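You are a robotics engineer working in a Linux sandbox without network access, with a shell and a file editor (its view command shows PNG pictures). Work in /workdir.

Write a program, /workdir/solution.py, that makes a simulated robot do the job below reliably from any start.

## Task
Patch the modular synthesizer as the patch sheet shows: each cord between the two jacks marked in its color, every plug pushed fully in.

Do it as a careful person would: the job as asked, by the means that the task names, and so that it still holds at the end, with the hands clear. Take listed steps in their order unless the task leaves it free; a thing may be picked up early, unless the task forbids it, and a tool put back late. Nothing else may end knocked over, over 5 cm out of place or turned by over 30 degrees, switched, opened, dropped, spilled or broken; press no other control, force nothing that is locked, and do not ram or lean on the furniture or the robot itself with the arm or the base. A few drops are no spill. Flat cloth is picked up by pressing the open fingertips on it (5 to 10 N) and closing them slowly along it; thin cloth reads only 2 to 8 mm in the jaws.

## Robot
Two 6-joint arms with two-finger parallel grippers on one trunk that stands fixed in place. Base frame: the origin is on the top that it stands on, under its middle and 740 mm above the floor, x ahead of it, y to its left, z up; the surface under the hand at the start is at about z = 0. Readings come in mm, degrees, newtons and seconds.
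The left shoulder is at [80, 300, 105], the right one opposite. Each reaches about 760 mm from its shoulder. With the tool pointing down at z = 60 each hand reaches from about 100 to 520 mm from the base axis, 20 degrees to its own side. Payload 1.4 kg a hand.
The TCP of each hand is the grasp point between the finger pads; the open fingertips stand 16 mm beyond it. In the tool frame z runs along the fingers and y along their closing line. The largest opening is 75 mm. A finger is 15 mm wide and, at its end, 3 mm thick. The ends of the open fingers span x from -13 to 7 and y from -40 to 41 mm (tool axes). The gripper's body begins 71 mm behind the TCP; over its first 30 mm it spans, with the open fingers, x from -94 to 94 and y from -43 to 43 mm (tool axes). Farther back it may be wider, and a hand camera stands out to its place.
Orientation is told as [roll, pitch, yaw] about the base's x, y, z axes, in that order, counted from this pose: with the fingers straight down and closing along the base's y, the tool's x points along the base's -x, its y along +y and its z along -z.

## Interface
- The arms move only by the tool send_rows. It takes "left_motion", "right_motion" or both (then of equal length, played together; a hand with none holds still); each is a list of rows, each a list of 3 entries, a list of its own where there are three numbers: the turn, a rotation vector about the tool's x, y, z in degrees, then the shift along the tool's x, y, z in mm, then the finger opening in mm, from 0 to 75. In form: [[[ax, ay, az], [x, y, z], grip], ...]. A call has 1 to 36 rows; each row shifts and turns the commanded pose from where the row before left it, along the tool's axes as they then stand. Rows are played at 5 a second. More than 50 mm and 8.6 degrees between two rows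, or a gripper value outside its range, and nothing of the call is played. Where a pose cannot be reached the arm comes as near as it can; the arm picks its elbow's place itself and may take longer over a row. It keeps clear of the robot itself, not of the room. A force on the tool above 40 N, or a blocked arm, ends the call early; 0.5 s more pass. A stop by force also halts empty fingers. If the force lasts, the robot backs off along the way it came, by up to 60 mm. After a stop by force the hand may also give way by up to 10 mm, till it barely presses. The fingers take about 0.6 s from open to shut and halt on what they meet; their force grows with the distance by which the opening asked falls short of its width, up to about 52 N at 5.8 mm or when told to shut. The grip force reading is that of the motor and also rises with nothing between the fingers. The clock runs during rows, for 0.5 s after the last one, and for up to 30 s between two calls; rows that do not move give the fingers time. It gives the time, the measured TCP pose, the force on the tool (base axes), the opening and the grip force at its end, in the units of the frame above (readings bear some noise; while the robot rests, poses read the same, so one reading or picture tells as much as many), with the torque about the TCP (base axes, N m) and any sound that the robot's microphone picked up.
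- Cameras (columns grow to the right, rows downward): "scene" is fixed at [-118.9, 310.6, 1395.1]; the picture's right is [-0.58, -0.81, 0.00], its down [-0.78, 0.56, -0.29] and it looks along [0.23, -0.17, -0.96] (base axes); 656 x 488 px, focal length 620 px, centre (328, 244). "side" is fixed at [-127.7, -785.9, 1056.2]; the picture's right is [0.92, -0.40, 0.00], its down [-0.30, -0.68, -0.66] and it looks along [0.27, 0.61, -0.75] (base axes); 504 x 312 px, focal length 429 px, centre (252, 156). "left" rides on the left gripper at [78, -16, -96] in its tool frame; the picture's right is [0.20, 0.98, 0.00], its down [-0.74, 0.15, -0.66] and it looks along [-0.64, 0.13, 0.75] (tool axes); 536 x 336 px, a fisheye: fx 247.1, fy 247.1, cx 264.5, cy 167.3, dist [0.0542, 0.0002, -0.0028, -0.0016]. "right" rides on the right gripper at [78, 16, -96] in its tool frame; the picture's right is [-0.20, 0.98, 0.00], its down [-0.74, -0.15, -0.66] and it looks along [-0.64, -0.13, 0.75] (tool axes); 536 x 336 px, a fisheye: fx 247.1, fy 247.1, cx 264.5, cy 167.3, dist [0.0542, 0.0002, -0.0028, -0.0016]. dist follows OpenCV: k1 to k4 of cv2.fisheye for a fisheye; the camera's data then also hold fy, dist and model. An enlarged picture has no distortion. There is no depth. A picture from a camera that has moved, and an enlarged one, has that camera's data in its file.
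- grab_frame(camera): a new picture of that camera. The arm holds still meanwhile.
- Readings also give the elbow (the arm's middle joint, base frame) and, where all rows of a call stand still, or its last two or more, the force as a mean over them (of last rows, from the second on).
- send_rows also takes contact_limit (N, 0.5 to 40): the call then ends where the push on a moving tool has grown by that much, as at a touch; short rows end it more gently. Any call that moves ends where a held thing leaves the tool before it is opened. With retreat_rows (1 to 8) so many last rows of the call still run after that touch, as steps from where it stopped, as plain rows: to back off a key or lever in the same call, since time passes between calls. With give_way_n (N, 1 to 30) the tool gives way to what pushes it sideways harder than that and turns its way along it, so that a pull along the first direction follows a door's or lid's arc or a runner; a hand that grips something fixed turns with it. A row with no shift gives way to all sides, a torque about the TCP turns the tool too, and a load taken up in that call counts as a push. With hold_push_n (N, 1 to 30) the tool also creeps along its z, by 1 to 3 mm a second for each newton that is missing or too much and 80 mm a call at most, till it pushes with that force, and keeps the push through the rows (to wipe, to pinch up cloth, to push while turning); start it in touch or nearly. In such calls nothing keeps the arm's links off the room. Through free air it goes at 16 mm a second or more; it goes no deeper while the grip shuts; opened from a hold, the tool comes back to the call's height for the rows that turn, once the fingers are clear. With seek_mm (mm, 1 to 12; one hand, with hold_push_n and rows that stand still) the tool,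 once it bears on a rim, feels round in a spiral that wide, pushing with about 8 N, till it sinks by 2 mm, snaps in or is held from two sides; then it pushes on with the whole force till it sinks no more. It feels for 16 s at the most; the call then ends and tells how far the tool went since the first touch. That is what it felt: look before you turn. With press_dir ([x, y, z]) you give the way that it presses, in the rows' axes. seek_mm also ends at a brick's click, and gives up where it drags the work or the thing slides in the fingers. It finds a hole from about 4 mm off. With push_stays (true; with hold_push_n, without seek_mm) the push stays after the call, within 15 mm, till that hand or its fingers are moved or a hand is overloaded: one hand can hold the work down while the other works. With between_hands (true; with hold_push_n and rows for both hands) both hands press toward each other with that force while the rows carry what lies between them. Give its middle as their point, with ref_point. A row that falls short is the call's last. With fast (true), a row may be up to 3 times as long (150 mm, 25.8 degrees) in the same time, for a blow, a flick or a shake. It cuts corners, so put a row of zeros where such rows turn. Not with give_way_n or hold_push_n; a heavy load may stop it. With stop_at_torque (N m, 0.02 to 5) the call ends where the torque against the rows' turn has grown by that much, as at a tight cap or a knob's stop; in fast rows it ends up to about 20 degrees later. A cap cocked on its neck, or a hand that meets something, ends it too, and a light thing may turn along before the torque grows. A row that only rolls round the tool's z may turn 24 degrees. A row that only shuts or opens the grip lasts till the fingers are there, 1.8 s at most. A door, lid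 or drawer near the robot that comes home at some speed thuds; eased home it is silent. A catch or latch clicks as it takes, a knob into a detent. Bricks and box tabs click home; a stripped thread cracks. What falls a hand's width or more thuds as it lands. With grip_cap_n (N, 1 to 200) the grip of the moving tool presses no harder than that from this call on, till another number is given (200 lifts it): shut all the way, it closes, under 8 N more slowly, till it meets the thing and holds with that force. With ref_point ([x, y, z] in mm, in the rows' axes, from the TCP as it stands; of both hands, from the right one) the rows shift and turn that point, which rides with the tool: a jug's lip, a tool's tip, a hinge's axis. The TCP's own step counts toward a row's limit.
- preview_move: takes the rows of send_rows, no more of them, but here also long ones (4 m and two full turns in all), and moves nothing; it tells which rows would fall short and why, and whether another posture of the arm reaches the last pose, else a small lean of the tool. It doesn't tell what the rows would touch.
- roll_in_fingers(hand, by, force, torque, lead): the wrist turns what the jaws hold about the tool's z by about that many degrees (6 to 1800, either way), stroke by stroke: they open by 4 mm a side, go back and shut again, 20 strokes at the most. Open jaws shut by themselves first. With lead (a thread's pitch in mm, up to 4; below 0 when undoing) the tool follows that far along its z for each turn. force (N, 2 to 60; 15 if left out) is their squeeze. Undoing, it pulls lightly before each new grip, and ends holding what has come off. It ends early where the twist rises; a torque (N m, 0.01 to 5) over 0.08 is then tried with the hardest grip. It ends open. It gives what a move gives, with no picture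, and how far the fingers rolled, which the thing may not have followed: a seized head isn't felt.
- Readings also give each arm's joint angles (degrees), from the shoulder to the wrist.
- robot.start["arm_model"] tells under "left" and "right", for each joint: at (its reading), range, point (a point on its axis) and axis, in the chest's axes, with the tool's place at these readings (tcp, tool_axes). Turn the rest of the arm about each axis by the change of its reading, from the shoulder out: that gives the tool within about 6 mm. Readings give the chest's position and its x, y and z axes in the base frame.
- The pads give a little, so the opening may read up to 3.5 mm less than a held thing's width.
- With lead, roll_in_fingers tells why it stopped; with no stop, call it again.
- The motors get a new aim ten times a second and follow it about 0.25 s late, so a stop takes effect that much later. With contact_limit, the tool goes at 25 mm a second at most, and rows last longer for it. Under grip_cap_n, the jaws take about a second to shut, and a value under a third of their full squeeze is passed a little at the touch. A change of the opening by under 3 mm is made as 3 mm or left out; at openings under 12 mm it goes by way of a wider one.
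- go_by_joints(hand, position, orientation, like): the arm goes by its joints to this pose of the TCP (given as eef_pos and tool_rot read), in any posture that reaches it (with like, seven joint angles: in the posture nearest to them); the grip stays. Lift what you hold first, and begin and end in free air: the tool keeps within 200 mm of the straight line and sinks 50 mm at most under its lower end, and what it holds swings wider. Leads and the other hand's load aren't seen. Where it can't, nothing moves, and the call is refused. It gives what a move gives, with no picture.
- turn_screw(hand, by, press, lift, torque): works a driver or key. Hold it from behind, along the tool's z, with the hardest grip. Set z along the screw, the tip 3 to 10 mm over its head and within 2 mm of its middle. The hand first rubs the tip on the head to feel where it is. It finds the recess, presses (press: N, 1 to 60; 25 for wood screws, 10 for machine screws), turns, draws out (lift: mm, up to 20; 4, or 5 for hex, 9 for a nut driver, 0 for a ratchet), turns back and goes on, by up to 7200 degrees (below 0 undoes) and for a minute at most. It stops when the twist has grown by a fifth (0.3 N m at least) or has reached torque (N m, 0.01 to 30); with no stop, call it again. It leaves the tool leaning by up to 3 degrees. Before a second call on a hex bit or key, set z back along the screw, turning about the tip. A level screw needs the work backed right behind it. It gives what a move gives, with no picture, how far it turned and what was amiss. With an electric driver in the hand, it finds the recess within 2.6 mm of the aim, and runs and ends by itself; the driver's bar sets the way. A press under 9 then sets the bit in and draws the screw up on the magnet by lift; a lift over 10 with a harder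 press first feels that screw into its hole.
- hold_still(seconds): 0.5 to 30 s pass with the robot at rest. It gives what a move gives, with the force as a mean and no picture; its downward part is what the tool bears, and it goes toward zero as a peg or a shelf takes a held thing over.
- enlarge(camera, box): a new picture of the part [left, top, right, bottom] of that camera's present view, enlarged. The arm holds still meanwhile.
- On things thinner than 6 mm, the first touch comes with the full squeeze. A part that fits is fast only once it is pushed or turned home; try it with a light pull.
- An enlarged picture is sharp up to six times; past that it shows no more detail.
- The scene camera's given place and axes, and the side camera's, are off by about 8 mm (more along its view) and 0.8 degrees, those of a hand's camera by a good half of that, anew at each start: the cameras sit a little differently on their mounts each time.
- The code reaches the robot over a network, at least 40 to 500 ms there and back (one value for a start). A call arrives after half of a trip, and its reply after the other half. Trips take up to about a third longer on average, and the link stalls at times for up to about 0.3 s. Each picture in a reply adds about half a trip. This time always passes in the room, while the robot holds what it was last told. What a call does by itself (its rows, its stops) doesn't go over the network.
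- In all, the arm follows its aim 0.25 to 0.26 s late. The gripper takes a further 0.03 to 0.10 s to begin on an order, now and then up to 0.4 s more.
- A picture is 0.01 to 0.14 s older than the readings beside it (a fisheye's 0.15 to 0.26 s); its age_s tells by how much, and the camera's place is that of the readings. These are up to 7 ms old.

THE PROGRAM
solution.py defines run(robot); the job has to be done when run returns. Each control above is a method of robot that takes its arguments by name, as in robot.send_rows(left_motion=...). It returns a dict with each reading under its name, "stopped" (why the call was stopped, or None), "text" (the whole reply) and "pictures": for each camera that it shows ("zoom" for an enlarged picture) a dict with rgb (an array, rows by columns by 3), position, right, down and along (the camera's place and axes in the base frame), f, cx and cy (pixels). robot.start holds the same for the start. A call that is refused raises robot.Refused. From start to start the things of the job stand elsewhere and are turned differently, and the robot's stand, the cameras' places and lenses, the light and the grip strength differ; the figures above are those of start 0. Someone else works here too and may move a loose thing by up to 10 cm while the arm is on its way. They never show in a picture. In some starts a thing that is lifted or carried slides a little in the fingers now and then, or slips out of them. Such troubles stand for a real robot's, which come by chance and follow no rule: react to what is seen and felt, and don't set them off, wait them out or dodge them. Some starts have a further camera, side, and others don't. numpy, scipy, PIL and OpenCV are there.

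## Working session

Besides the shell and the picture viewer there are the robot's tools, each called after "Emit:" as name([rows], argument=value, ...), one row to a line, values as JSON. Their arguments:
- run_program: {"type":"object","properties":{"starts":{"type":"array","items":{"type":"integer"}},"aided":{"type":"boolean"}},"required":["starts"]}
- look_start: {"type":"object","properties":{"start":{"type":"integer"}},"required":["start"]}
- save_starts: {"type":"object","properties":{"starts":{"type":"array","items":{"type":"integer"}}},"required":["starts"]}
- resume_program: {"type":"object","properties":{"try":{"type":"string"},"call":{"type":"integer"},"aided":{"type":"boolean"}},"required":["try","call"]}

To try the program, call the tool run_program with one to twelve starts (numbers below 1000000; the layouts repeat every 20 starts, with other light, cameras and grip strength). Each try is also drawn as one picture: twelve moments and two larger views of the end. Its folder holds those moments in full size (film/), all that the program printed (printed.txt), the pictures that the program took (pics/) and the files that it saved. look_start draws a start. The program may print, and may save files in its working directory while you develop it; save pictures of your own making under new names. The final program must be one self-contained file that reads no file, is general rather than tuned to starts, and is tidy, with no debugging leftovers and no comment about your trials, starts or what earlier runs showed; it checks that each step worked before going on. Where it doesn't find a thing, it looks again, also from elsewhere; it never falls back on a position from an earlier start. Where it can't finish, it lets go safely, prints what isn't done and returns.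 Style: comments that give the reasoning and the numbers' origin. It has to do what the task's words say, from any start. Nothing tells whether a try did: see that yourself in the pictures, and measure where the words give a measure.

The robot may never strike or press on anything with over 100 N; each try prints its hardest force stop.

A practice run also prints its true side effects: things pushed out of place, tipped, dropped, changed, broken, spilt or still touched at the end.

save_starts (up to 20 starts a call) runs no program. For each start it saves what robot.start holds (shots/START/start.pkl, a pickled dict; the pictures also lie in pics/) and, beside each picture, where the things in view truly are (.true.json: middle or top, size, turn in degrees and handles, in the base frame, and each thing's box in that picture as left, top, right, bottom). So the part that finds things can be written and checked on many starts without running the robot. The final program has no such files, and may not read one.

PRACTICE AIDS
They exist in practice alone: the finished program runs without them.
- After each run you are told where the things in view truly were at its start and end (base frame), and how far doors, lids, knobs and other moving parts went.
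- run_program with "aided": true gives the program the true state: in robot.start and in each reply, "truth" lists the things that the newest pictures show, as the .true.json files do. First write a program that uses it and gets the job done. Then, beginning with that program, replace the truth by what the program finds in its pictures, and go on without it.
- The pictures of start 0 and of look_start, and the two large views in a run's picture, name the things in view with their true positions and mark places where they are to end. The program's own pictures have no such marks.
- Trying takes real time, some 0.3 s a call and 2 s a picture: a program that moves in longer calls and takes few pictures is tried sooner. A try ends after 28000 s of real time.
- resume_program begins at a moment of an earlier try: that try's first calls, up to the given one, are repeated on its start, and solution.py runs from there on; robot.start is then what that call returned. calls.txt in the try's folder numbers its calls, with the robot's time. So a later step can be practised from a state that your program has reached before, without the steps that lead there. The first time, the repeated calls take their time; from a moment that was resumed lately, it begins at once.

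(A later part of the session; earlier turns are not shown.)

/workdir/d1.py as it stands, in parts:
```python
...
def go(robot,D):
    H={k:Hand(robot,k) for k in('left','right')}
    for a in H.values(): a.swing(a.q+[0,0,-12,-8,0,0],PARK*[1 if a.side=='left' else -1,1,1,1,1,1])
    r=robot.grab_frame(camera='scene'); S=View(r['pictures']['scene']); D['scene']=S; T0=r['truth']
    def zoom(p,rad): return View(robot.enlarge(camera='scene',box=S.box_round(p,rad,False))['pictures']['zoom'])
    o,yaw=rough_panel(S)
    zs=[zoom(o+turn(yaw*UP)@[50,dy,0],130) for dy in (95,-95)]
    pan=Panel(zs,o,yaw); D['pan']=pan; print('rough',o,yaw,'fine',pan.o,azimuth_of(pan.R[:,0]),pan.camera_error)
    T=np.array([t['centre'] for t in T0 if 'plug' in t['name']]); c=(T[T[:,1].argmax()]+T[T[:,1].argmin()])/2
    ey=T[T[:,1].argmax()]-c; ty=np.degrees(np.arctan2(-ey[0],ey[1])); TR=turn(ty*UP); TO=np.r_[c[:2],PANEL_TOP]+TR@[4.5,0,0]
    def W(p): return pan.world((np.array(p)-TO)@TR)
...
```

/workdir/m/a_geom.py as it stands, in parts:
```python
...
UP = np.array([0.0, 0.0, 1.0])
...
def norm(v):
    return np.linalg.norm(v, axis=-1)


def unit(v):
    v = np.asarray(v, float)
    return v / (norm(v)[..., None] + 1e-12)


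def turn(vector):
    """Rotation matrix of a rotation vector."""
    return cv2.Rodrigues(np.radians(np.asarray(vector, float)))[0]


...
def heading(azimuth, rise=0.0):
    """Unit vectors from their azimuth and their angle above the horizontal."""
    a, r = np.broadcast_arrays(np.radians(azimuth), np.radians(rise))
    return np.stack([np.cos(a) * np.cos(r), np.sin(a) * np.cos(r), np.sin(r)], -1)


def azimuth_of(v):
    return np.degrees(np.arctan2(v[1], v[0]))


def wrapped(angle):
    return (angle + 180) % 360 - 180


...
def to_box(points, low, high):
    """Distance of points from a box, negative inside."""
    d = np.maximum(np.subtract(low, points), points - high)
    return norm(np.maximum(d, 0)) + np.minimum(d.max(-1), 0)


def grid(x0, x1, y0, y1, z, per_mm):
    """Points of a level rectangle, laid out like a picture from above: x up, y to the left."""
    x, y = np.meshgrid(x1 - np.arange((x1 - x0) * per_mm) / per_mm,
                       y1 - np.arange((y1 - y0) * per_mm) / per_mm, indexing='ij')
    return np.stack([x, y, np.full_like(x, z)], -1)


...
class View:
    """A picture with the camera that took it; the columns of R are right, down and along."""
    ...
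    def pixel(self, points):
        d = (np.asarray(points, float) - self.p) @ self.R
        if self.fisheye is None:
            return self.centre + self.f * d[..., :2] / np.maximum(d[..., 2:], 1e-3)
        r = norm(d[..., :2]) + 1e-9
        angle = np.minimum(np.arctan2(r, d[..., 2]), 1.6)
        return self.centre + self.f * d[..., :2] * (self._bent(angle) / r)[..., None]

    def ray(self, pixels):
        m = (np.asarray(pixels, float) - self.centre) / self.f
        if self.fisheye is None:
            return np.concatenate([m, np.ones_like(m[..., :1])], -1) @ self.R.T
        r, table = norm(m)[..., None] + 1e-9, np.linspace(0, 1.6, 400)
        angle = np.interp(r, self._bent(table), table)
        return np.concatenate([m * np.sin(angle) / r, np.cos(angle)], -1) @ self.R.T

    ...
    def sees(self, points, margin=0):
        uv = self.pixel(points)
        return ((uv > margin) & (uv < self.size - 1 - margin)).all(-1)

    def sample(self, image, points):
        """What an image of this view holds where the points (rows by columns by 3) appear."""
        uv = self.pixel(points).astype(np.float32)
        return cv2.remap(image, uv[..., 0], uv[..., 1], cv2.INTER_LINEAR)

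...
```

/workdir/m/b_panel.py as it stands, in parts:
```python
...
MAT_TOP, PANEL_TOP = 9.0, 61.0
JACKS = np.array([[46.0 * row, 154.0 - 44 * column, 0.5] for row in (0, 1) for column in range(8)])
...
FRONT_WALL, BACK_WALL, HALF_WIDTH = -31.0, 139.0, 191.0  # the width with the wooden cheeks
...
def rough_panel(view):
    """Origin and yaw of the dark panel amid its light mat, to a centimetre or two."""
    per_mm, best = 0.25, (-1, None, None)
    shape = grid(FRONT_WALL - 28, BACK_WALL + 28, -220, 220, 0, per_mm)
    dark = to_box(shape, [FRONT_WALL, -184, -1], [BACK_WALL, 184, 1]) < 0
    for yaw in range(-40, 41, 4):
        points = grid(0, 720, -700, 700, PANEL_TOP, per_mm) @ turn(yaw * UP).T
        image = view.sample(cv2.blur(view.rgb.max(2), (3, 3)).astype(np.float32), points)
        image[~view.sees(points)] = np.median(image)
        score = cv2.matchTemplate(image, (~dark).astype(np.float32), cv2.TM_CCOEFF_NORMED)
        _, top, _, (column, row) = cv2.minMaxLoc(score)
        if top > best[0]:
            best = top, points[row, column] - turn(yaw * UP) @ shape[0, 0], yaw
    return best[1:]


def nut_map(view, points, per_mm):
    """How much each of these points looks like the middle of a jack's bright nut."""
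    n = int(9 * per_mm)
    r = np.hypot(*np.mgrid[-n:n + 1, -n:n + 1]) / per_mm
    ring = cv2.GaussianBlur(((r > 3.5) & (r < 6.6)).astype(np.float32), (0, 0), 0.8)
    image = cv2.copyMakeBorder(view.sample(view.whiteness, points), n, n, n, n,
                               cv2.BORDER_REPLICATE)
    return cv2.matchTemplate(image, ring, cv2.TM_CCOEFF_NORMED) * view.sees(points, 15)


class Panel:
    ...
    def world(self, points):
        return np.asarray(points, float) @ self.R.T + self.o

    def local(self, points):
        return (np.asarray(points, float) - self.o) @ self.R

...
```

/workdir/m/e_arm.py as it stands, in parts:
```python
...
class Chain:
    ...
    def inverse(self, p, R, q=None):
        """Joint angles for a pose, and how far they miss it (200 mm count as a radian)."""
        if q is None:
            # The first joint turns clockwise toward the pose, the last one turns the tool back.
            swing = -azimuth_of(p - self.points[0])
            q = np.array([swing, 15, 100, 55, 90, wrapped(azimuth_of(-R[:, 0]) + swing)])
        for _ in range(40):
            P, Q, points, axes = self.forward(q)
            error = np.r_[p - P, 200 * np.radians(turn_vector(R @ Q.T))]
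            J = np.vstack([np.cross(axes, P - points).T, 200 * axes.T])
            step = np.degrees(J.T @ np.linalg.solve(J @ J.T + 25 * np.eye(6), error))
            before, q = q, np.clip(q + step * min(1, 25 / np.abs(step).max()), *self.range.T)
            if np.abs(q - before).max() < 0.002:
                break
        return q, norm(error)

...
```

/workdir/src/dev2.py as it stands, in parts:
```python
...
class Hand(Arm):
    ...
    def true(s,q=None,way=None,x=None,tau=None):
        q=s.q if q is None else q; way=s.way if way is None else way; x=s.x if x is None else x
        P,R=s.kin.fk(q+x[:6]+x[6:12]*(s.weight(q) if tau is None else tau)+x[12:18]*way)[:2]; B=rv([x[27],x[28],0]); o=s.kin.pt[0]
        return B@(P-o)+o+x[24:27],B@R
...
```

Emit:
run_program(starts=[22,45,66,88,110,133,155,177], aided=true)

```text
start 22: the program crashed; ended at 45 s after 26 calls; force stops 0; side effects: none; picture: runs/013_start22/film.png
truly, at the start (base frame, mm): red patch cord middle [319.0, -152.0, 12.0]; red patch plug middle [192.0, -127.0, 16.0], turned -92.0 degrees; red patch plug middle [190.0, -167.0, 16.0], turned -92.0 degrees; yellow patch cord middle [339.0, 418.0, 12.0]; yellow patch plug middle [212.0, 442.0, 16.0], turned -92.0 degrees; yellow patch plug middle [211.0, 402.0, 16.0], turned -92.0 degrees; blue patch cord middle [345.0, 578.0, 12.0]; blue patch plug middle [218.0, 602.0, 16.0], turned -92.0 degrees; blue patch plug middle [216.0, 562.0, 16.0], turned -92.0 degrees; green patch cord middle [342.0, 498.0, 12.0]; green patch plug middle [215.0, 522.0, 16.0], turned -92.0 degrees; green patch plug middle [213.0, 482.0, 16.0], turned -92.0 degrees; orange patch cord middle [316.0, -232.0, 12.0]; orange patch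 plug middle [189.0, -207.0, 16.0], turned -92.0 degrees; orange patch plug middle [188.0, -247.0, 16.0], turned -92.0 degrees; purple patch cord middle [322.0, -72.0, 12.0]
truly, at the end (base frame, mm): red patch cord middle [319.0, -152.0, 12.0]; red patch plug middle [192.0, -127.0, 16.0], turned -92.0 degrees; red patch plug middle [190.0, -167.0, 16.0], turned -92.0 degrees; yellow patch cord middle [339.0, 418.0, 12.0]; yellow patch plug middle [212.0, 442.0, 16.0], turned -92.0 degrees; yellow patch plug middle [211.0, 402.0, 16.0], turned -92.0 degrees; blue patch cord middle [345.0, 578.0, 12.0]; blue patch plug middle [218.0, 602.0, 16.0], turned -92.0 degrees; blue patch plug middle [216.0, 562.0, 16.0], turned -92.0 degrees; green patch cord middle [342.0, 498.0, 12.0]; green patch plug middle [215.0, 522.0, 16.0], turned -92.0 degrees; green patch plug middle [213.0, 482.0, 16.0], turned -92.0 degrees; orange patch cord middle [316.0, -232.0, 12.0]; orange patch plug middle [189.0, -207.0, 16.0], turned -92.0 degrees; orange patch plug middle [188.0, -247.0, 16.0], turned -92.0 degrees; purple patch cord middle [322.0, -72.0, 12.0]
rough [229.6 172.4  61. ] -4 fine [206.4 178.4  61. ] -2.854160461698273 [ 0.   0.  11.   0.6  0.1 -0. ]
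10110Traceback (most recent call last):
  File "<frozen runpy>", line 203, in _run_module_as_main
  File "<frozen runpy>", line 88, in _run_code
  File "solution.py", line 653, in run
    try: go(robot,D)
         ~~^^^^^^^^^
  File "solution.py", line 615, in go
    a.swing(a.joints_for(p+[30,0,110],along(u,-15)),opening=32); a.settle(p+[0,0,30],R); shot('over',mid+15*u)
            ~~~~~~~~~~~~^^^^^^^^^^^^^^^^^^^^^^^^^^^
  File "solution.py", line 486, in joints_for
    raise Unreachable('out of reach')
<run_path>.Unreachable: out of reach

start 45: the program ran to its end; ended at 118 s after 86 calls; force stops 0; side effects: none; picture: runs/013_start45/film.png
truly, at the start (base frame, mm): red patch cord middle [375.0, -245.0, 12.0]; red patch plug middle [246.0, -229.0, 16.0], turned -88.0 degrees; red patch plug middle [248.0, -269.0, 16.0], turned -88.0 degrees; yellow patch cord middle [353.0, 325.0, 12.0]; yellow patch plug middle [225.0, 340.0, 16.0], turned -88.0 degrees; yellow patch plug middle [226.0, 300.0, 16.0], turned -88.0 degrees; blue patch cord middle [347.0, 485.0, 12.0]; blue patch plug middle [218.0, 500.0, 16.0], turned -88.0 degrees; blue patch plug middle [220.0, 460.0, 16.0], turned -88.0 degrees; green patch cord middle [350.0, 405.0, 12.0]; green patch plug middle [222.0, 420.0, 16.0], turned -88.0 degrees; green patch plug middle [223.0, 380.0, 16.0], turned -88.0 degrees; orange patch cord middle [378.0, -324.0, 12.0]; orange patch plug middle [249.0, -309.0, 16.0], turned -88.0 degrees; orange patch plug middle [251.0, -349.0, 16.0], turned -88.0 degrees; purple patch cord middle [372.0, -164.0, 12.0]
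truly, at the end (base frame, mm): red patch cord middle [375.0, -245.0, 12.0]; red patch plug middle [246.0, -229.0, 16.0], turned -88.0 degrees; red patch plug middle [248.0, -269.0, 16.0], turned -88.0 degrees; yellow patch cord middle [342.0, 115.0, 77.0]; yellow patch plug middle [242.0, 10.0, 67.0], turned -92.0 degrees; yellow patch plug middle [370.0, 308.0, 16.0], turned 5.0 degrees; blue patch cord middle [347.0, 485.0, 12.0]; blue patch plug middle [219.0, 500.0, 16.0], turned -88.0 degrees; blue patch plug middle [220.0, 460.0, 16.0], turned -88.0 degrees; green patch cord middle [350.0, 406.0, 12.0]; green patch plug middle [222.0, 420.0, 16.0], turned -88.0 degrees; green patch plug middle [224.0, 394.0, 16.0], turned -97.0 degrees; orange patch cord middle [378.0, -324.0, 12.0]; orange patch plug middle [249.0, -309.0, 16.0], turned -88.0 degrees; orange patch plug middle [251.0, -349.0, 16.0], turned -88.0 degrees; purple patch cord middle [372.0, -164.0, 12.0]
rough [213. 128.  61.] 0 fine [239.9  81.4  61. ] 2.1449397557446512 [ 0.   0.  18.1 -0.3 -0.4  0. ]
10111yellow rel 63 [ 0.6 -0.2 24.9] 12.5
True
in [  1.2   0.5 -11.7]
 snap [ 2.3 -3.5 21.7] [ -3.4   3.9 -37.2]
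relaxed [  0.7  -0.2 -31. ]

start 66: the program crashed; ended at 14 s after 7 calls; force stops 0; side effects: none; picture: runs/013_start66/film.png
truly, at the start (base frame, mm): red patch cord middle [363.0, -241.0, 12.0]; red patch plug middle [235.0, -220.0, 16.0], turned -90.0 degrees; red patch plug middle [235.0, -260.0, 16.0], turned -90.0 degrees; yellow patch cord middle [366.0, 329.0, 12.0]; yellow patch plug middle [238.0, 350.0, 16.0], turned -90.0 degrees; yellow patch plug middle [238.0, 310.0, 16.0], turned -90.0 degrees; blue patch cord middle [367.0, 489.0, 12.0]; blue patch plug middle [239.0, 510.0, 16.0], turned -90.0 degrees; blue patch plug middle [239.0, 470.0, 16.0], turned -90.0 degrees; green patch cord middle [366.0, 410.0, 12.0]; green patch plug middle [238.0, 430.0, 16.0], turned -90.0 degrees; green patch plug middle [238.0, 390.0, 16.0], turned -90.0 degrees; orange patch cord middle [363.0, -321.0, 12.0]; orange patch plug middle [235.0, -300.0, 16.0], turned -90.0 degrees; orange patch plug middle [235.0, -340.0, 16.0], turned -90.0 degrees; purple patch cord middle [364.0, -161.0, 12.0]
truly, at the end (base frame, mm): red patch cord middle [363.0, -241.0, 12.0]; red patch plug middle [235.0, -220.0, 16.0], turned -90.0 degrees; red patch plug middle [235.0, -260.0, 16.0], turned -90.0 degrees; yellow patch cord middle [366.0, 329.0, 12.0]; yellow patch plug middle [238.0, 350.0, 16.0], turned -90.0 degrees; yellow patch plug middle [238.0, 310.0, 16.0], turned -90.0 degrees; blue patch cord middle [367.0, 489.0, 12.0]; blue patch plug middle [239.0, 510.0, 16.0], turned -90.0 degrees; blue patch plug middle [239.0, 470.0, 16.0], turned -90.0 degrees; green patch cord middle [366.0, 410.0, 12.0]; green patch plug middle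 [238.0, 430.0, 16.0], turned -90.0 degrees; green patch plug middle [238.0, 390.0, 16.0], turned -90.0 degrees; orange patch cord middle [363.0, -321.0, 12.0]; orange patch plug middle [235.0, -300.0, 16.0], turned -90.0 degrees; orange patch plug middle [235.0, -340.0, 16.0], turned -90.0 degrees; purple patch cord middle [364.0, -161.0, 12.0]
Traceback (most recent call last):
  File "solution.py", line 653, in run
    try: go(robot,D)
         ~~^^^^^^^^^
  File "solution.py", line 593, in go
    pan=Panel(zs,o,yaw); D['pan']=pan; print('rough',o,yaw,'fine',pan.o,azimuth_of(pan.R[:,0]),pan.camera_error)
  File "solution.py", line 217, in __init__
    nuts = self._nuts(views)
  File "solution.py", line 247, in _nuts
    raise Trouble('the jacks were not found')
<run_path>.Trouble: the jacks were not found

start 88: the program ran to its end; ended at 98 s after 79 calls; force stops 0; side effects: none; picture: runs/013_start88/film.png
truly, at the start (base frame, mm): red patch cord middle [383.0, -148.0, 12.0]; red patch plug middle [255.0, -126.0, 16.0], turned -91.0 degrees; red patch plug middle [254.0, -166.0, 16.0], turned -91.0 degrees; yellow patch cord middle [390.0, 422.0, 12.0]; yellow patch plug middle [262.0, 444.0, 16.0], turned -91.0 degrees; yellow patch plug middle [261.0, 404.0, 16.0], turned -91.0 degrees; blue patch cord middle [391.0, 582.0, 12.0]; blue patch plug middle [264.0, 604.0, 16.0], turned -91.0 degrees; blue patch plug middle [263.0, 564.0, 16.0], turned -91.0 degrees; green patch cord middle [390.0, 503.0, 12.0]; green patch plug middle [263.0, 524.0, 16.0], turned -91.0 degrees; green patch plug middle [262.0, 484.0, 16.0], turned -91.0 degrees; orange patch cord middle [382.0, -227.0, 12.0]; orange patch plug middle [254.0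, -206.0, 16.0], turned -91.0 degrees; orange patch plug middle [253.0, -246.0, 16.0], turned -91.0 degrees; purple patch cord middle [384.0, -68.0, 12.0]
truly, at the end (base frame, mm): red patch cord middle [383.0, -148.0, 12.0]; red patch plug middle [255.0, -126.0, 16.0], turned -91.0 degrees; red patch plug middle [254.0, -166.0, 16.0], turned -91.0 degrees; yellow patch cord middle [390.0, 422.0, 12.0]; yellow patch plug middle [262.0, 444.0, 16.0], turned -91.0 degrees; yellow patch plug middle [261.0, 404.0, 16.0], turned -91.0 degrees; blue patch cord middle [391.0, 582.0, 12.0]; blue patch plug middle [264.0, 604.0, 16.0], turned -91.0 degrees; blue patch plug middle [263.0, 564.0, 16.0], turned -91.0 degrees; green patch cord middle [390.0, 503.0, 12.0]; green patch plug middle [263.0, 524.0, 16.0], turned -91.0 degrees; green patch plug middle [262.0, 484.0, 16.0], turned -91.0 degrees; orange patch cord middle [382.0, -228.0, 12.0]; orange patch plug middle [254.0, -206.0, 16.0], turned -91.0 degrees; orange patch plug middle [253.0, -246.0, 16.0], turned -91.0 degrees; purple patch cord middle [374.0, 10.0, 41.0]
rough [265. 168.  61.] 0 fine [271.8 169.6  61. ] -0.2931813579864823 [-0.   0.   0.6  0.4 -0.2  0. ]
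10111purple rel 63 [ 4.1 -0.9 19.7] 12.6
True
in [-0.3  0.9 -2.5]

start 110: the program crashed; ended at 15 s after 7 calls; force stops 0; side effects: none; picture: runs/013_start110/film.png
truly, at the start (base frame, mm): red patch cord middle [360.0, -204.0, 12.0]; red patch plug middle [232.0, -180.0, 16.0], turned -92.0 degrees; red patch plug middle [231.0, -220.0, 16.0], turned -92.0 degrees; yellow patch cord middle [376.0, 366.0, 12.0]; yellow patch plug middle [249.0, 390.0, 16.0], turned -92.0 degrees; yellow patch plug middle [247.0, 350.0, 16.0], turned -92.0 degrees; blue patch cord middle [381.0, 526.0, 12.0]; blue patch plug middle [253.0, 550.0, 16.0], turned -92.0 degrees; blue patch plug middle [252.0, 510.0, 16.0], turned -92.0 degrees; green patch cord middle [378.0, 447.0, 12.0]; green patch plug middle [251.0, 470.0, 16.0], turned -92.0 degrees; green patch plug middle [250.0, 430.0, 16.0], turned -92.0 degrees; orange patch cord middle [358.0, -283.0, 12.0]; orange patch plug middle [230.0, -260.0, 16.0], turned -92.0 degrees; orange patch plug middle [229.0, -300.0, 16.0], turned -92.0 degrees; purple patch cord middle [362.0, -123.0, 12.0]
truly, at the end (base frame, mm): red patch cord middle [360.0, -204.0, 12.0]; red patch plug middle [232.0, -180.0, 16.0], turned -92.0 degrees; red patch plug middle [231.0, -220.0, 16.0], turned -92.0 degrees; yellow patch cord middle [376.0, 366.0, 12.0]; yellow patch plug middle [249.0, 390.0, 16.0], turned -92.0 degrees; yellow patch plug middle [247.0, 350.0, 16.0], turned -92.0 degrees; blue patch cord middle [381.0, 526.0, 12.0]; blue patch plug middle [253.0, 550.0, 16.0], turned -92.0 degrees; blue patch plug middle [252.0, 510.0, 16.0], turned -92.0 degrees; green patch cord middle [378.0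, 447.0, 12.0]; green patch plug middle [251.0, 470.0, 16.0], turned -92.0 degrees; green patch plug middle [250.0, 430.0, 16.0], turned -92.0 degrees; orange patch cord middle [358.0, -283.0, 12.0]; orange patch plug middle [230.0, -260.0, 16.0], turned -92.0 degrees; orange patch plug middle [229.0, -300.0, 16.0], turned -92.0 degrees; purple patch cord middle [362.0, -123.0, 12.0]
Traceback (most recent call last):
  File "solution.py", line 653, in run
    try: go(robot,D)
         ~~^^^^^^^^^
  File "solution.py", line 593, in go
    pan=Panel(zs,o,yaw); D['pan']=pan; print('rough',o,yaw,'fine',pan.o,azimuth_of(pan.R[:,0]),pan.camera_error)
  File "solution.py", line 217, in __init__
    nuts = self._nuts(views)
  File "solution.py", line 247, in _nuts
    raise Trouble('the jacks were not found')
<run_path>.Trouble: the jacks were not found

start 133: the program crashed; ended at 17 s after 7 calls; force stops 0; side effects: none; picture: runs/013_start133/film.png
truly, at the start (base frame, mm): red patch cord middle [371.0, -244.0, 12.0]; red patch plug middle [243.0, -227.0, 16.0], turned -89.0 degrees; red patch plug middle [244.0, -267.0, 16.0], turned -89.0 degrees; yellow patch cord middle [357.0, 326.0, 12.0]; yellow patch plug middle [228.0, 343.0, 16.0], turned -89.0 degrees; yellow patch plug middle [229.0, 303.0, 16.0], turned -89.0 degrees; blue patch cord middle [353.0, 486.0, 12.0]; blue patch plug middle [224.0, 503.0, 16.0], turned -89.0 degrees; blue patch plug middle [225.0, 463.0, 16.0], turned -89.0 degrees; green patch cord middle [355.0, 407.0, 12.0]; green patch plug middle [226.0, 423.0, 16.0], turned -89.0 degrees; green patch plug middle [227.0, 383.0, 16.0], turned -89.0 degrees; orange patch cord middle [373.0, -323.0, 12.0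]; orange patch plug middle [245.0, -307.0, 16.0], turned -89.0 degrees; orange patch plug middle [246.0, -347.0, 16.0], turned -89.0 degrees; purple patch cord middle [369.0, -163.0, 12.0]
truly, at the end (base frame, mm): red patch cord middle [371.0, -244.0, 12.0]; red patch plug middle [243.0, -227.0, 16.0], turned -89.0 degrees; red patch plug middle [244.0, -267.0, 16.0], turned -89.0 degrees; yellow patch cord middle [357.0, 326.0, 12.0]; yellow patch plug middle [228.0, 343.0, 16.0], turned -89.0 degrees; yellow patch plug middle [229.0, 303.0, 16.0], turned -89.0 degrees; blue patch cord middle [353.0, 486.0, 12.0]; blue patch plug middle [224.0, 503.0, 16.0], turned -89.0 degrees; blue patch plug middle [225.0, 463.0, 16.0], turned -89.0 degrees; green patch cord middle [355.0, 407.0, 12.0]; green patch plug middle [226.0, 423.0, 16.0], turned -89.0 degrees; green patch plug middle [227.0, 383.0, 16.0], turned -89.0 degrees; orange patch cord middle [373.0, -323.0, 12.0]; orange patch plug middle [245.0, -307.0, 16.0], turned -89.0 degrees; orange patch plug middle [246.0, -347.0, 16.0], turned -89.0 degrees; purple patch cord middle [369.0, -163.0, 12.0]
Traceback (most recent call last):
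  File "solution.py", line 653, in run
    try: go(robot,D)
         ~~^^^^^^^^^
  File "solution.py", line 593, in go
    pan=Panel(zs,o,yaw); D['pan']=pan; print('rough',o,yaw,'fine',pan.o,azimuth_of(pan.R[:,0]),pan.camera_error)
  File "solution.py", line 217, in __init__
    nuts = self._nuts(views)
  File "solution.py", line 247, in _nuts
    raise Trouble('the jacks were not found')
<run_path>.Trouble: the jacks were not found

start 155: the program ran to its end; ended at 98 s after 81 calls; force stops 0; side effects: none; picture: runs/013_start155/film.png
truly, at the start (base frame, mm): red patch cord middle [373.0, -97.0, 12.0]; red patch plug middle [245.0, -77.0, 16.0], turned -90.0 degrees; red patch plug middle [245.0, -117.0, 16.0], turned -90.0 degrees; yellow patch cord middle [371.0, 473.0, 12.0]; yellow patch plug middle [243.0, 493.0, 16.0], turned -90.0 degrees; yellow patch plug middle [243.0, 453.0, 16.0], turned -90.0 degrees; blue patch cord middle [370.0, 633.0, 12.0]; blue patch plug middle [242.0, 653.0, 16.0], turned -90.0 degrees; blue patch plug middle [242.0, 613.0, 16.0], turned -90.0 degrees; green patch cord middle [371.0, 553.0, 12.0]; green patch plug middle [242.0, 573.0, 16.0], turned -90.0 degrees; green patch plug middle [243.0, 533.0, 16.0], turned -90.0 degrees; orange patch cord middle [373.0, -177.0, 12.0]; orange patch plug middle [245.0, -157.0, 16.0], turned -90.0 degrees; orange patch plug middle [245.0, -197.0, 16.0], turned -90.0 degrees; purple patch cord middle [373.0, -17.0, 12.0]
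truly, at the end (base frame, mm): red patch cord middle [373.0, -97.0, 12.0]; red patch plug middle [245.0, -77.0, 16.0], turned -90.0 degrees; red patch plug middle [245.0, -117.0, 16.0], turned -90.0 degrees; yellow patch cord middle [371.0, 473.0, 12.0]; yellow patch plug middle [243.0, 492.0, 16.0], turned -90.0 degrees; yellow patch plug middle [243.0, 453.0, 16.0], turned -90.0 degrees; blue patch cord middle [370.0, 633.0, 12.0]; blue patch plug middle [242.0, 653.0, 16.0], turned -90.0 degrees; blue patch plug middle [242.0, 613.0, 16.0], turned -90.0 degrees; green patch cord middle [371.0, 553.0, 12.0]; green patch plug middle [242.0, 573.0, 16.0], turned -90.0 degrees; green patch plug middle [243.0, 533.0, 16.0], turned -90.0 degrees; orange patch cord middle [373.0, -177.0, 12.0]; orange patch plug middle [245.0, -158.0, 16.0], turned -90.0 degrees; orange patch plug middle [245.0, -197.0, 16.0], turned -90.0 degrees; purple patch cord middle [349.0, 59.0, 42.0]
rough [245. 228.  61.] 0 fine [250.4 227.5  61. ] -0.3943792631236162 [-0.   0.  -6.9  0.  -0.3 -0. ]
10111purple rel 63 [ 1.  0. 25.] 12.5
True
in [-0.4  0.7 -1.4]

start 177: the program crashed; ended at 14 s after 7 calls; force stops 0; side effects: none; picture: runs/013_start177/film.png
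truly, at the start (base frame, mm): red patch cord middle [356.0, -251.0, 12.0]; red patch plug middle [228.0, -227.0, 16.0], turned -92.0 degrees; red patch plug middle [227.0, -267.0, 16.0], turned -92.0 degrees; yellow patch cord middle [373.0, 319.0, 12.0]; yellow patch plug middle [246.0, 343.0, 16.0], turned -92.0 degrees; yellow patch plug middle [244.0, 303.0, 16.0], turned -92.0 degrees; blue patch cord middle [378.0, 479.0, 12.0]; blue patch plug middle [251.0, 503.0, 16.0], turned -92.0 degrees; blue patch plug middle [249.0, 463.0, 16.0], turned -92.0 degrees; green patch cord middle [376.0, 399.0, 12.0]; green patch plug middle [248.0, 423.0, 16.0], turned -92.0 degrees; green patch plug middle [247.0, 383.0, 16.0], turned -92.0 degrees; orange patch cord middle [353.0, -330.0, 12.0]; orange patch plug middle [226.0, -307.0, 16.0], turned -92.0 degrees; orange patch plug middle [224.0, -347.0, 16.0], turned -92.0 degrees; purple patch cord middle [358.0, -171.0, 12.0]
truly, at the end (base frame, mm): red patch cord middle [356.0, -251.0, 12.0]; red patch plug middle [228.0, -227.0, 16.0], turned -92.0 degrees; red patch plug middle [227.0, -267.0, 16.0], turned -92.0 degrees; yellow patch cord middle [373.0, 319.0, 12.0]; yellow patch plug middle [246.0, 343.0, 16.0], turned -92.0 degrees; yellow patch plug middle [244.0, 303.0, 16.0], turned -92.0 degrees; blue patch cord middle [378.0, 479.0, 12.0]; blue patch plug middle [251.0, 503.0, 16.0], turned -92.0 degrees; blue patch plug middle [249.0, 463.0, 16.0], turned -92.0 degrees; green patch cord middle [376.0, 399.0, 12.0]; green patch plug middle [248.0, 423.0, 16.0], turned -92.0 degrees; green patch plug middle [247.0, 383.0, 16.0], turned -92.0 degrees; orange patch cord middle [353.0, -330.0, 12.0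]; orange patch plug middle [226.0, -307.0, 16.0], turned -92.0 degrees; orange patch plug middle [224.0, -347.0, 16.0], turned -92.0 degrees; purple patch cord middle [358.0, -171.0, 12.0]
Traceback (most recent call last):
  File "solution.py", line 653, in run
    try: go(robot,D)
         ~~^^^^^^^^^
  File "solution.py", line 593, in go
    pan=Panel(zs,o,yaw); D['pan']=pan; print('rough',o,yaw,'fine',pan.o,azimuth_of(pan.R[:,0]),pan.camera_error)
  File "solution.py", line 217, in __init__
    nuts = self._nuts(views)
  File "solution.py", line 247, in _nuts
    raise Trouble('the jacks were not found')
<run_path>.Trouble: the jacks were not found
```

```bash
cd /workdir; cat > lib.py <<'E'
import glob,pickle,json,sys,time
for f in sorted(glob.glob('/workdir/m/*.py')): exec(compile(open(f).read(),f,'exec'))
np.set_printoptions(precision=1,suppress=True,linewidth=160)
def revive(o):
    if isinstance(o,dict) and 'cls' in o:
        x=object.__new__(globals()[o['cls']]); x.__dict__.update(o)
        if o['cls']=='View': x.maps={}
        return x
    if isinstance(o,dict): return {k:revive(v) for k,v in o.items()}
    if isinstance(o,(list,tuple)): return [revive(i) for i in o]
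    return o
def load(f): return revive(pickle.load(open(f,'rb')))
def start(n): return pickle.load(open(f'/workdir/shots/{n}/start.pkl','rb'))
def sheetof(ims,cols,w,out='/workdir/v/a.png'):
    ims=[cv2.resize(i,(w,int(i.shape[0]*w/i.shape[1])),interpolation=cv2.INTER_AREA) for i in ims]; h=max(i.shape[0] for i in ims)
    ims=[np.pad(i if i.ndim==3 else np.dstack([i]*3),((0,h-i.shape[0]),(0,0),(0,0))) for i in ims]; ims+=[ims[0]*0]*(-len(ims)%cols)
    cv2.imwrite(out,np.vstack([np.hstack(ims[k:k+cols]) for k in range(0,len(ims),cols)])[...,::-1].astype(np.uint8))
def dots(im,uv,c=(255,0,255),r=1):
    for u in np.reshape(uv,(-1,2)): cv2.circle(im,tuple(int(round(x*16)) for x in u),int(r*16),c,-1,cv2.LINE_AA,4)
    return im
E
cat > t.py <<'E'
from lib import *
ims=[]
for n in (66,110,133,177,45,22):
    S=load(f'runs/013_start{n}/data.pkl')['scene']; o,yaw=rough_panel(S); print(n,o,yaw)
    ims.append(dots(S.rgb.copy(),S.pixel(o+JACKS@turn(yaw*UP).T),r=2))
sheetof(ims,3,500)
E
python3 t.py
```

```text
66 [ 226.9 -398.4   61. ] 20
110 [ 340.5 -302.4   61. ] -32
133 [ 253.3 -388.8   61. ] 20
177 [ 266.3 -401.1   61. ] 20
45 [213. 128.  61.] 0
22 [229.6 172.4  61. ] -4
```

View /workdir/v/a.png

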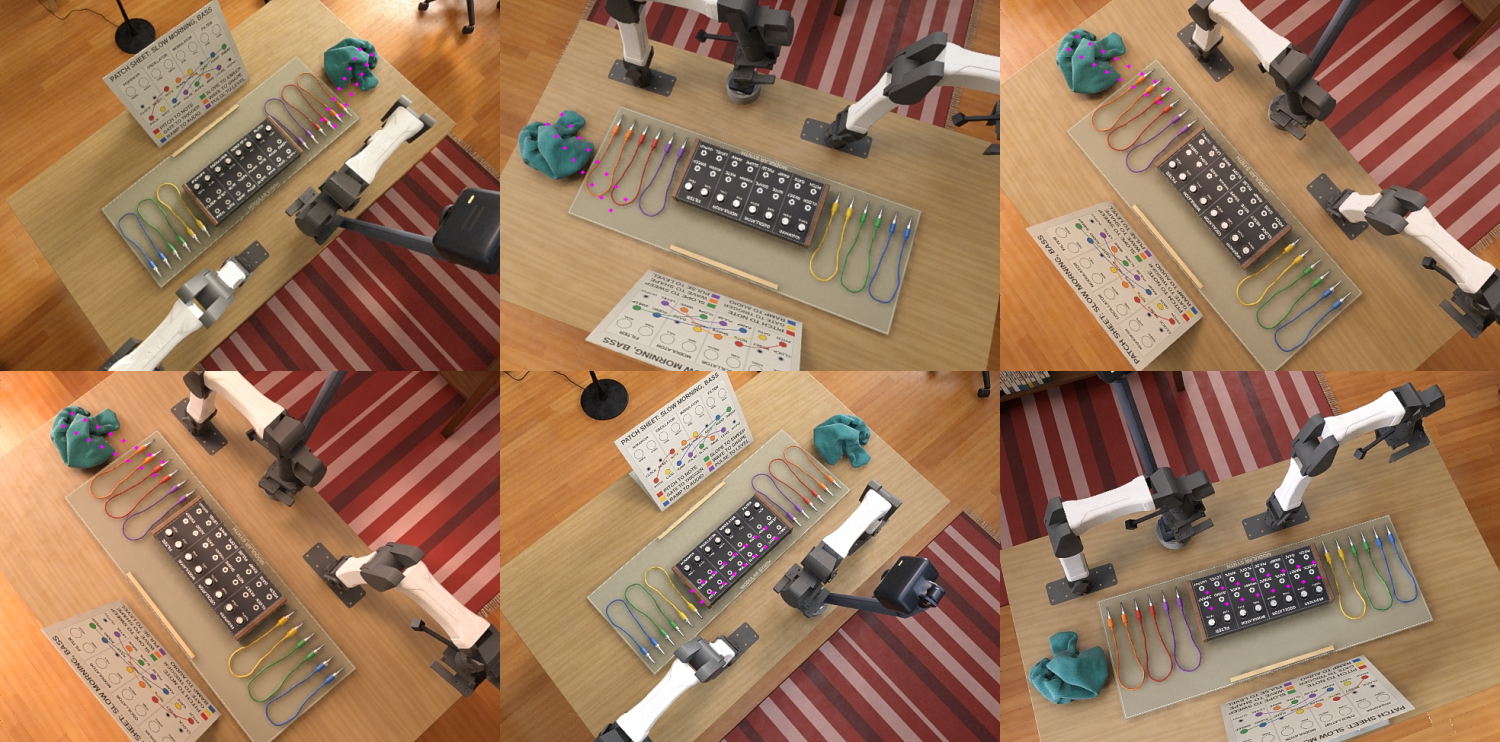

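```bash
cd /workdir; python3 - <<'E'
import re
s=open('m/b_panel.py').read()
old=s[s.index("    per_mm, best = 0.25"):s.index("def nut_map")]
new='''    per_mm, best = 0.25, (-np.inf, None, None)
    shape = grid(FRONT_WALL - 36, BACK_WALL + 28, -220, 220, 0, per_mm)
    inside = to_box(shape, [FRONT_WALL - 6, -184, -1], [BACK_WALL, 184, 1]) < 0
    weights = (~inside / (~inside).sum() - inside / inside.sum()).astype(np.float32)
    ground = cv2.morphologyEx(view.rgb.max(2), cv2.MORPH_OPEN, np.ones((9, 9)))  # print removed
    ground = np.log(ground + 10.0).astype(np.float32)
    for yaw in range(-40, 41, 4):
        points = grid(40, 720, -700, 700, PANEL_TOP, per_mm) @ turn(yaw * UP).T
        image = np.where(view.sees(points), view.sample(ground, points), np.median(ground))
        _, top, _, (column, row) = cv2.minMaxLoc(cv2.matchTemplate(image, weights, cv2.TM_CCORR))
        if top > best[0]:
            best = top, points[row, column] - turn(yaw * UP) @ shape[0, 0], yaw
    return best[1:]


'''
s=s.replace(old,new); open('m/b_panel.py','w').write(s)
E
cat > t.py <<'E'
from lib import *
m=start(0)['arm_model']['right']; print(m['axis'],m['range'])
for f in sorted(glob.glob('runs/01[23]*/data.pkl')):
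    D=load(f); o,yaw=rough_panel(D['scene']); print(f[5:18],o,yaw,D['pan'].o if 'pan' in D else '')
for n in range(20):
    s=start(n); o,yaw=rough_panel(View(s['pictures']['scene']))
    T=json.load(open(glob.glob(f'shots/{n}/pics/*scene.true.json')[0])); T=T if isinstance(T,list) else T['things']
    T=np.array([t['centre'] for t in T if 'plug' in t['name']]); c=(T[T[:,1].argmax()]+T[T[:,1].argmin()])/2
    print((o-c)[:2].round(),end='')
E
python3 t.py
```

```text
[[0.0, 0.0, 1.0], [-0.0091, 1.0, 0.0], [0.0, 0.0, 0.0], [-0.0091, 1.0, 0.0], [-0.0091, 1.0, 0.0], [-0.9997, -0.0091, 0.0221], [-0.0222, 0.0098, -0.9997]] [[-148.0, 173.0], [-88.0, 118.0], [0.0, 0.0], [2.0, 175.0], [-88.0, 88.0], [2.0, 178.0], [-118.0, 118.0]]
012_start1/da [237.  80.  61.] 0 [258.9  77.2  61. ]
013_start110/ [249. 132.  61.] 0 
013_start133/ [221. 136.  61.] 0 
013_start155/ [249. 232.  61.] 0 [250.4 227.5  61. ]
013_start177/ [242.5 127.4  61. ] -4 
013_start22/d [217.3 169.3  61. ] -4 [206.4 178.4  61. ]
013_start45/d [225.  84.  61.] 0 [239.9  81.4  61. ]
013_start66/d [209.  64.  61.] 0 
013_start88/d [269. 168.  61.] 0 [271.8 169.6  61. ]
[308. -72.][-9. 12.][ 18. -30.][ 1. 18.][-1.  0.][-10. -24.][  4. -29.][12.  0.][22. -3.][0. 4.][  5. -68.][ 29. -62.][ 22. -16.][-4. 18.][ 4. -4.][-2. 16.][13. -8.][  1. 102.][-10. -22.][ 22. -28.]
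```

```bash
cd /workdir; python3 - <<'E'
s=open('m/e_arm.py').read()
old=s[s.index("            # The first joint turns clockwise"):s.index("        for _ in range(40):")]
new='''            # The first joint swings the arm toward the pose, the last one turns the tool on.
            swing = azimuth_of(p - self.points[0])
            q = np.array([swing * np.sign(self.axes[0, 2]), 15, 100, 55, 90,
                          wrapped(azimuth_of(-R[:, 0]) - swing) * np.sign(self.axes[5, 2])])
'''
open('m/e_arm.py','w').write(s.replace(old,new))
s=open('d1.py').read(); open('d1.py','w').write(s.replace("PARK*[1 if a.side=='left' else -1,1,1,1,1,1]","PARK"))
E
cat > t.py <<'E'
from lib import *
ims=[]
for f in ('012_start1','013_start22','013_start155'):
    D=load(f'runs/{f}/data.pkl'); ims+=[D['sheet_scene'].rgb,D['sheet_hand'][1].rgb,D['sheet_hand'][2].rgb]
sheetof(ims,3,500)
E
python3 t.py
```

```text
(no output)
```

View /workdir/v/a.png

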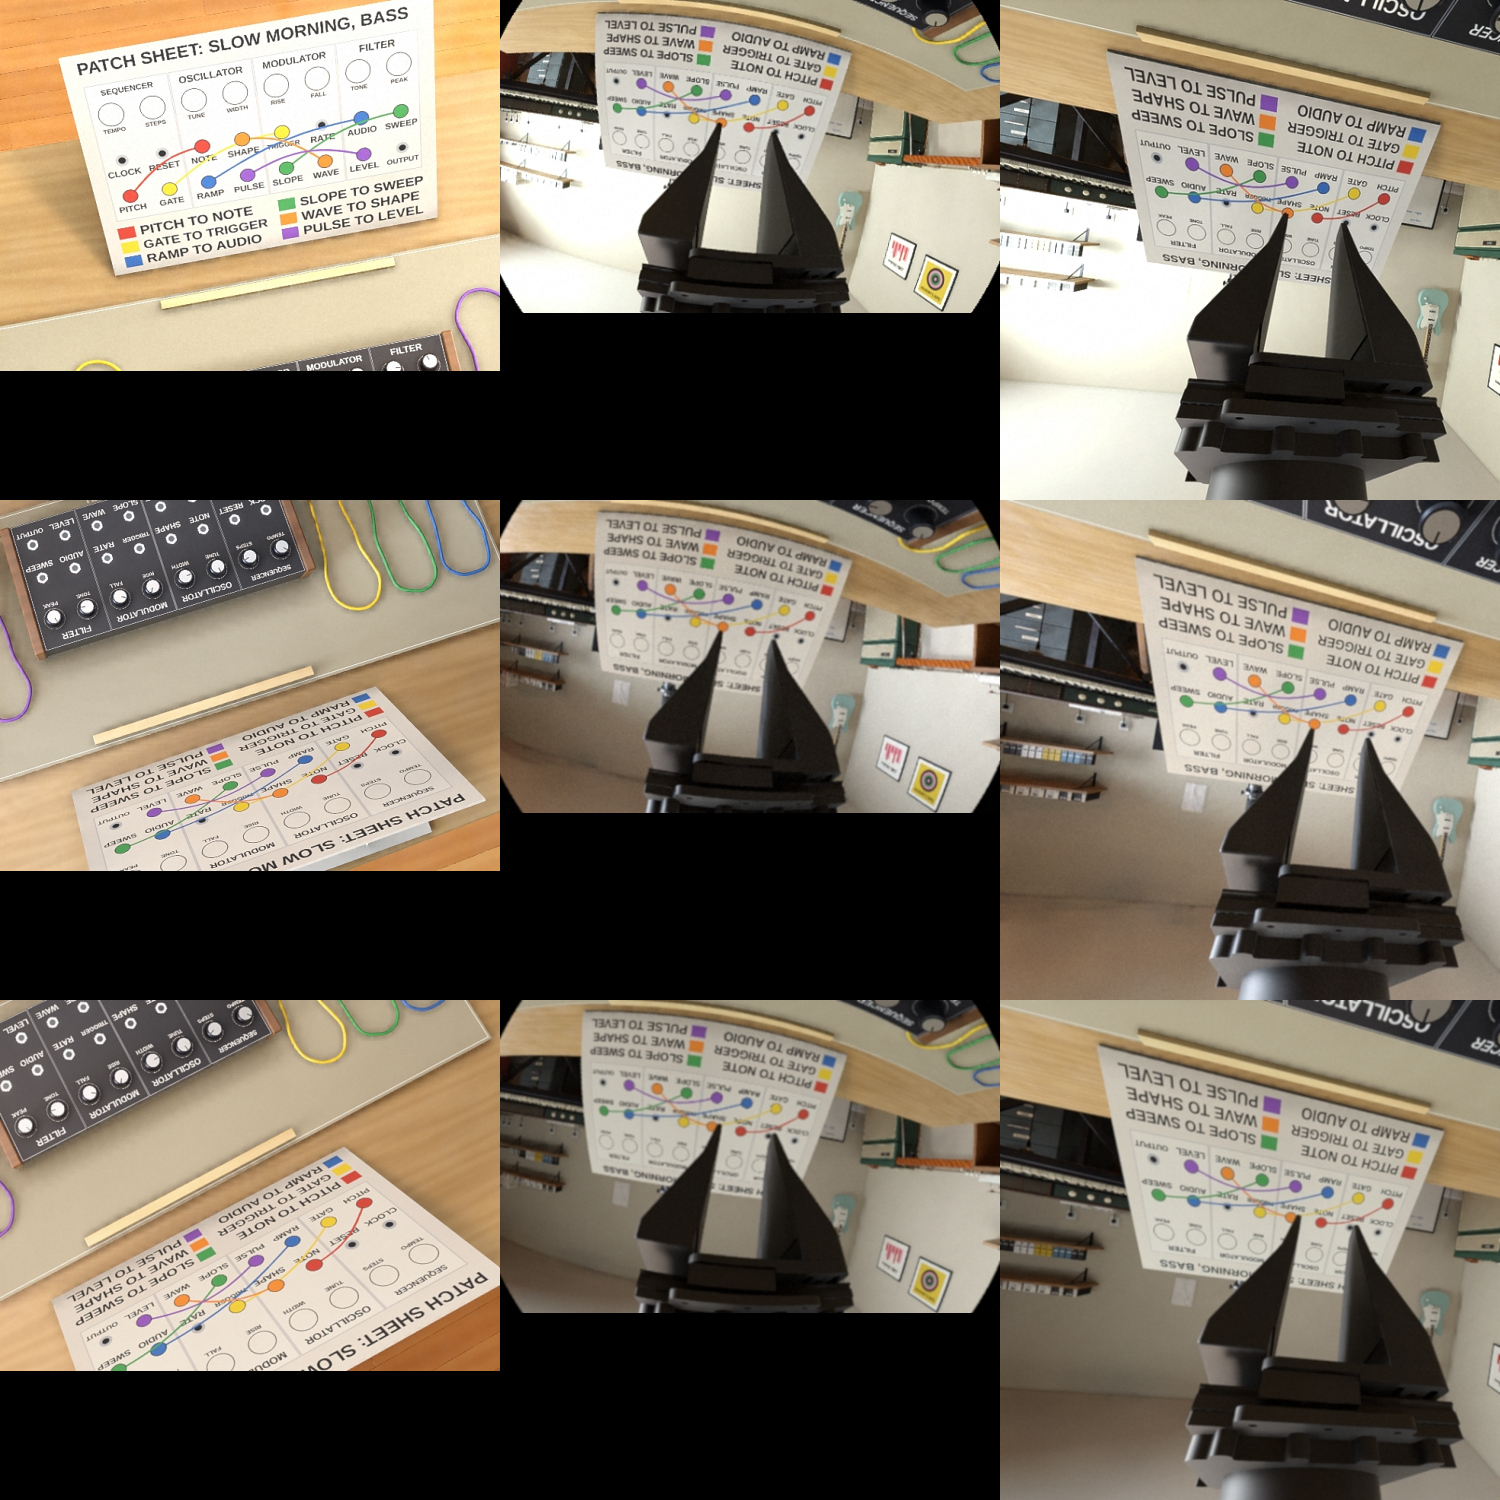

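```bash
cd /workdir; cat > t.py <<'E'
from lib import *
def hsv(c): 
    h=cv2.cvtColor(np.float32(c).reshape(1,-1,3)/255,cv2.COLOR_RGB2HSV)[0]; return h
# triangulate sheet dots from blobs
for f in ('012_start1','013_start22','013_start155'):
    D=load(f'runs/{f}/data.pkl'); pan=D['pan']; B=[]
    for v in (D['sheet_scene'],D['sheet_hand'][2]):
        im=v.rgb.astype(np.float32); paper=cv2.morphologyEx(im,cv2.MORPH_CLOSE,np.ones((31,31))); r=im/(paper+1)
        m=cv2.morphologyEx(((r.max(2)-r.min(2)>0.3)&(paper.min(2)>0.75*paper.max(2))).astype(np.uint8),cv2.MORPH_OPEN,cv2.getStructuringElement(2,(7,7)))
        n,l,st,c=cv2.connectedComponentsWithStats(m); B.append([(c[k],hsv(np.median(r[l==k],0)*255)[0,0]) for k in range(1,n)])
    out=[]
    for a,ha in B[0]:
        best=None
        for b,hb in B[1]:
            if abs(wrapped(ha-hb))>12: continue
            d1,d2=unit(D['sheet_scene'].ray(a)),unit(D['sheet_hand'][2].ray(b)); p1,p2=D['sheet_scene'].p,D['sheet_hand'][2].p
            t=np.linalg.lstsq(np.c_[d1,-d2],p2-p1,rcond=None)[0]; e=norm(p1+t[0]*d1-p2-t[1]*d2)
            if best is None or e<best[0]: best=e,pan.local(p2+t[1]*d2)+[0,0,61]
        if best and best[0]<8: out.append((*best[1].round(),round(ha)))
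    print(f,[tuple(int(x) for x in o) for o in sorted(out,key=lambda o:(o[2]//15,o[1]))])
names='red orange yellow green blue'.split(); st={k:[] for k in names+['mat','table','cheek','white']}
for n in range(20):
    s=start(n); v=View(s['pictures']['scene'])
    T=json.load(open(glob.glob(f'shots/{n}/pics/*scene.true.json')[0])); T=T if isinstance(T,list) else T['things']
for f in sorted(glob.glob('runs/01[23]*/data.pkl')):
    D=load(f)
    if 'tiles' not in D: continue
    pan=D['pan']; row=[]
    for name,c,yaw,_ in D['plugs'][::2]+[('mat',pan.world([200,0,-52]),None,0),('table',pan.world([-110,0,-61]),None,0),('cheek',pan.world([60,184,2]),None,0)]:
        p=c if yaw is None else c-13*heading(yaw-90)
        v=min(D['tiles'],key=lambda v:norm(v.pixel(p)-v.centre)); u=v.pixel(p).round().astype(int); h=hsv(np.median(v.rgb[u[1]-3:u[1]+4,u[0]-3:u[0]+4].reshape(-1,3),0))[0]
        row.append(f'{name[:3]} {h[0]:.0f}/{h[1]*100:.0f}/{h[2]*100:.0f}')
    print(f[9:17],' '.join(row))
    if D.get('z'):
        row=[]; tag,v,fv,*_=D['z'][0]
        for name,c,yaw,_ in D['plugs']+[('mat',pan.world([-50,205,-52]),None,0)]:
            p=c if yaw is None else c-13*heading(yaw-90)
            if not fv.sees(p,20): continue
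            u=fv.pixel(p).round().astype(int); h=hsv(np.median(fv.rgb[u[1]-2:u[1]+3,u[0]-2:u[0]+3].reshape(-1,3),0))[0]
            row.append(f'{name[:3]} {h[0]:.0f}/{h[1]*100:.0f}/{h[2]*100:.0f}')
        print('    hand',' '.join(row))
E
python3 t.py
```

```text
012_start1 [(323, -27, 20, 277), (323, 175, 20, 216), (334, -27, 39, 32), (334, 175, 39, 54), (344, 174, 59, 4), (370, -128, 103, 276), (370, -80, 103, 32), (370, -31, 103, 126), (370, 16, 103, 276), (370, 64, 103, 215), (370, 112, 103, 56), (370, 160, 103, 6), (317, -23, 115, 127), (395, -176, 147, 125), (396, -127, 148, 215), (395, -32, 146, 57), (396, 17, 144, 34), (395, 64, 146, 5)]
013_start22 [(317, -3, 18, 273), (311, 200, 20, 214), (328, -2, 37, 32), (322, 200, 39, 51), (339, -2, 57, 131), (333, 201, 58, 5), (367, -104, 101, 275), (366, -55, 101, 27), (364, 41, 102, 274), (363, 89, 102, 217), (361, 137, 102, 49), (360, 186, 103, 5), (394, -152, 145, 131), (393, -104, 145, 216), (390, -6, 145, 50), (389, 41, 146, 29), (388, 90, 146, 5)]
013_start155 [(312, -30, 20, 273), (314, 172, 20, 215), (323, -29, 39, 33), (325, 172, 40, 54), (334, -30, 58, 131), (336, 172, 58, 5), (358, -131, 103, 272), (359, -83, 103, 29), (359, -35, 103, 128), (360, 13, 103, 273), (360, 61, 103, 217), (361, 109, 103, 51), (362, 157, 103, 5), (380, -179, 147, 130), (384, -131, 147, 216), (384, -35, 146, 51), (385, 12, 146, 29), (386, 61, 147, 4), (277, 15, 158, 37)]
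start1/d red nan/nan/nan yel 58/66/100 blu 33/38/97 gre 36/33/100 ora nan/nan/nan mat 42/22/92 tab 32/40/95 che 25/47/70
    hand yel 48/81/69 yel 47/81/62 blu 218/63/65 blu 216/63/65 gre 125/55/50 gre 126/55/48
start155 red 38/23/76 yel 46/65/96 blu nan/nan/nan gre 119/37/70 ora 37/34/80 pur 283/39/75 mat 40/22/80 tab 31/39/81 che 23/47/60
    hand red 6/75/64 red 7/78/60 ora 25/84/67 pur 274/51/57 pur 280/49/58
start22/ red 41/18/75 yel 45/66/91 blu nan/nan/nan gre 129/42/68 ora 41/17/75 pur 280/39/74 mat 41/16/77 tab 31/38/77 che 23/41/58
start45/ red nan/nan/nan yel 49/67/98 blu 216/52/82 gre 125/41/73 ora nan/nan/nan pur nan/nan/nan mat 300/2/47 tab nan/nan/nan che 25/45/62
    hand yel 48/78/75 yel 47/78/87 blu 218/55/65 blu 216/51/69 gre 127/50/55 gre 128/54/47 mat 42/26/66
start88/ red 7/57/98 yel 44/20/87 blu 42/20/85 gre 44/20/86 ora 30/51/100 pur 279/38/87 mat 43/22/83 tab 36/45/89 che 36/41/93
    hand red 7/76/93 red 7/78/89 ora 26/83/96 ora 25/84/91 pur 280/47/77 pur 285/47/79
numpy/_core/fromnumeric.py:3860: RuntimeWarning: Mean of empty slice.
  return _methods._mean(a, axis=axis, dtype=dtype,
numpy/_core/_methods.py:136: RuntimeWarning: invalid value encountered in divide
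  ret = um.true_divide(
```

```bash
cd /workdir; cat > t.py <<'E'
from lib import *
ims=[]
for f in ('012_start1','013_start88'):
    D=load(f'runs/{f}/data.pkl'); pan=D['pan']
    for v in D['tiles']:
        ims.append(dots(v.rgb.copy(),v.pixel([c for _,c,_,_ in D['plugs']]+list(pan.world(JACKS))),r=3)); print(v.f,v.centre,v.size,v.R[:,2]*100)
    print(D['scene'].f,D['scene'].centre,D['scene'].fisheye)
sheetof(ims,3,500)
print({k:v for k,v in start(1)['pictures']['scene'].items() if k!='rgb'})
E
python3 t.py
```

```text
1627.6 [684.9 199.1] [656 488] [ 25.7  -3.6 -96.6]
1611.6 [318.4 269.2] [656 488] [ 25.7  -3.6 -96.6]
1672.1 [-49.9 340. ] [656 488] [ 25.7  -3.6 -96.6]
670.4 [328. 244.] None
1358.5 [464.4 586.5] [656 488] [ 14.3  20.8 -96.8]
1241.3 [252.4 283.8] [656 488] [ 14.3  20.8 -96.8]
1223.2 [ 31.4 -22.6] [656 488] [ 14.3  20.8 -96.8]
468.0 [328. 244.] None
{'position': array([ -57.7,  153.1, 1418.1]), 'right': array([-0.2, -1. ,  0. ]), 'down': array([-1. ,  0.2, -0.2]), 'along': array([ 0.2, -0. , -1. ]), 'f': 670.4, 'cx': 328.0, 'cy': 244.0, 'age_s': 0.089}
```

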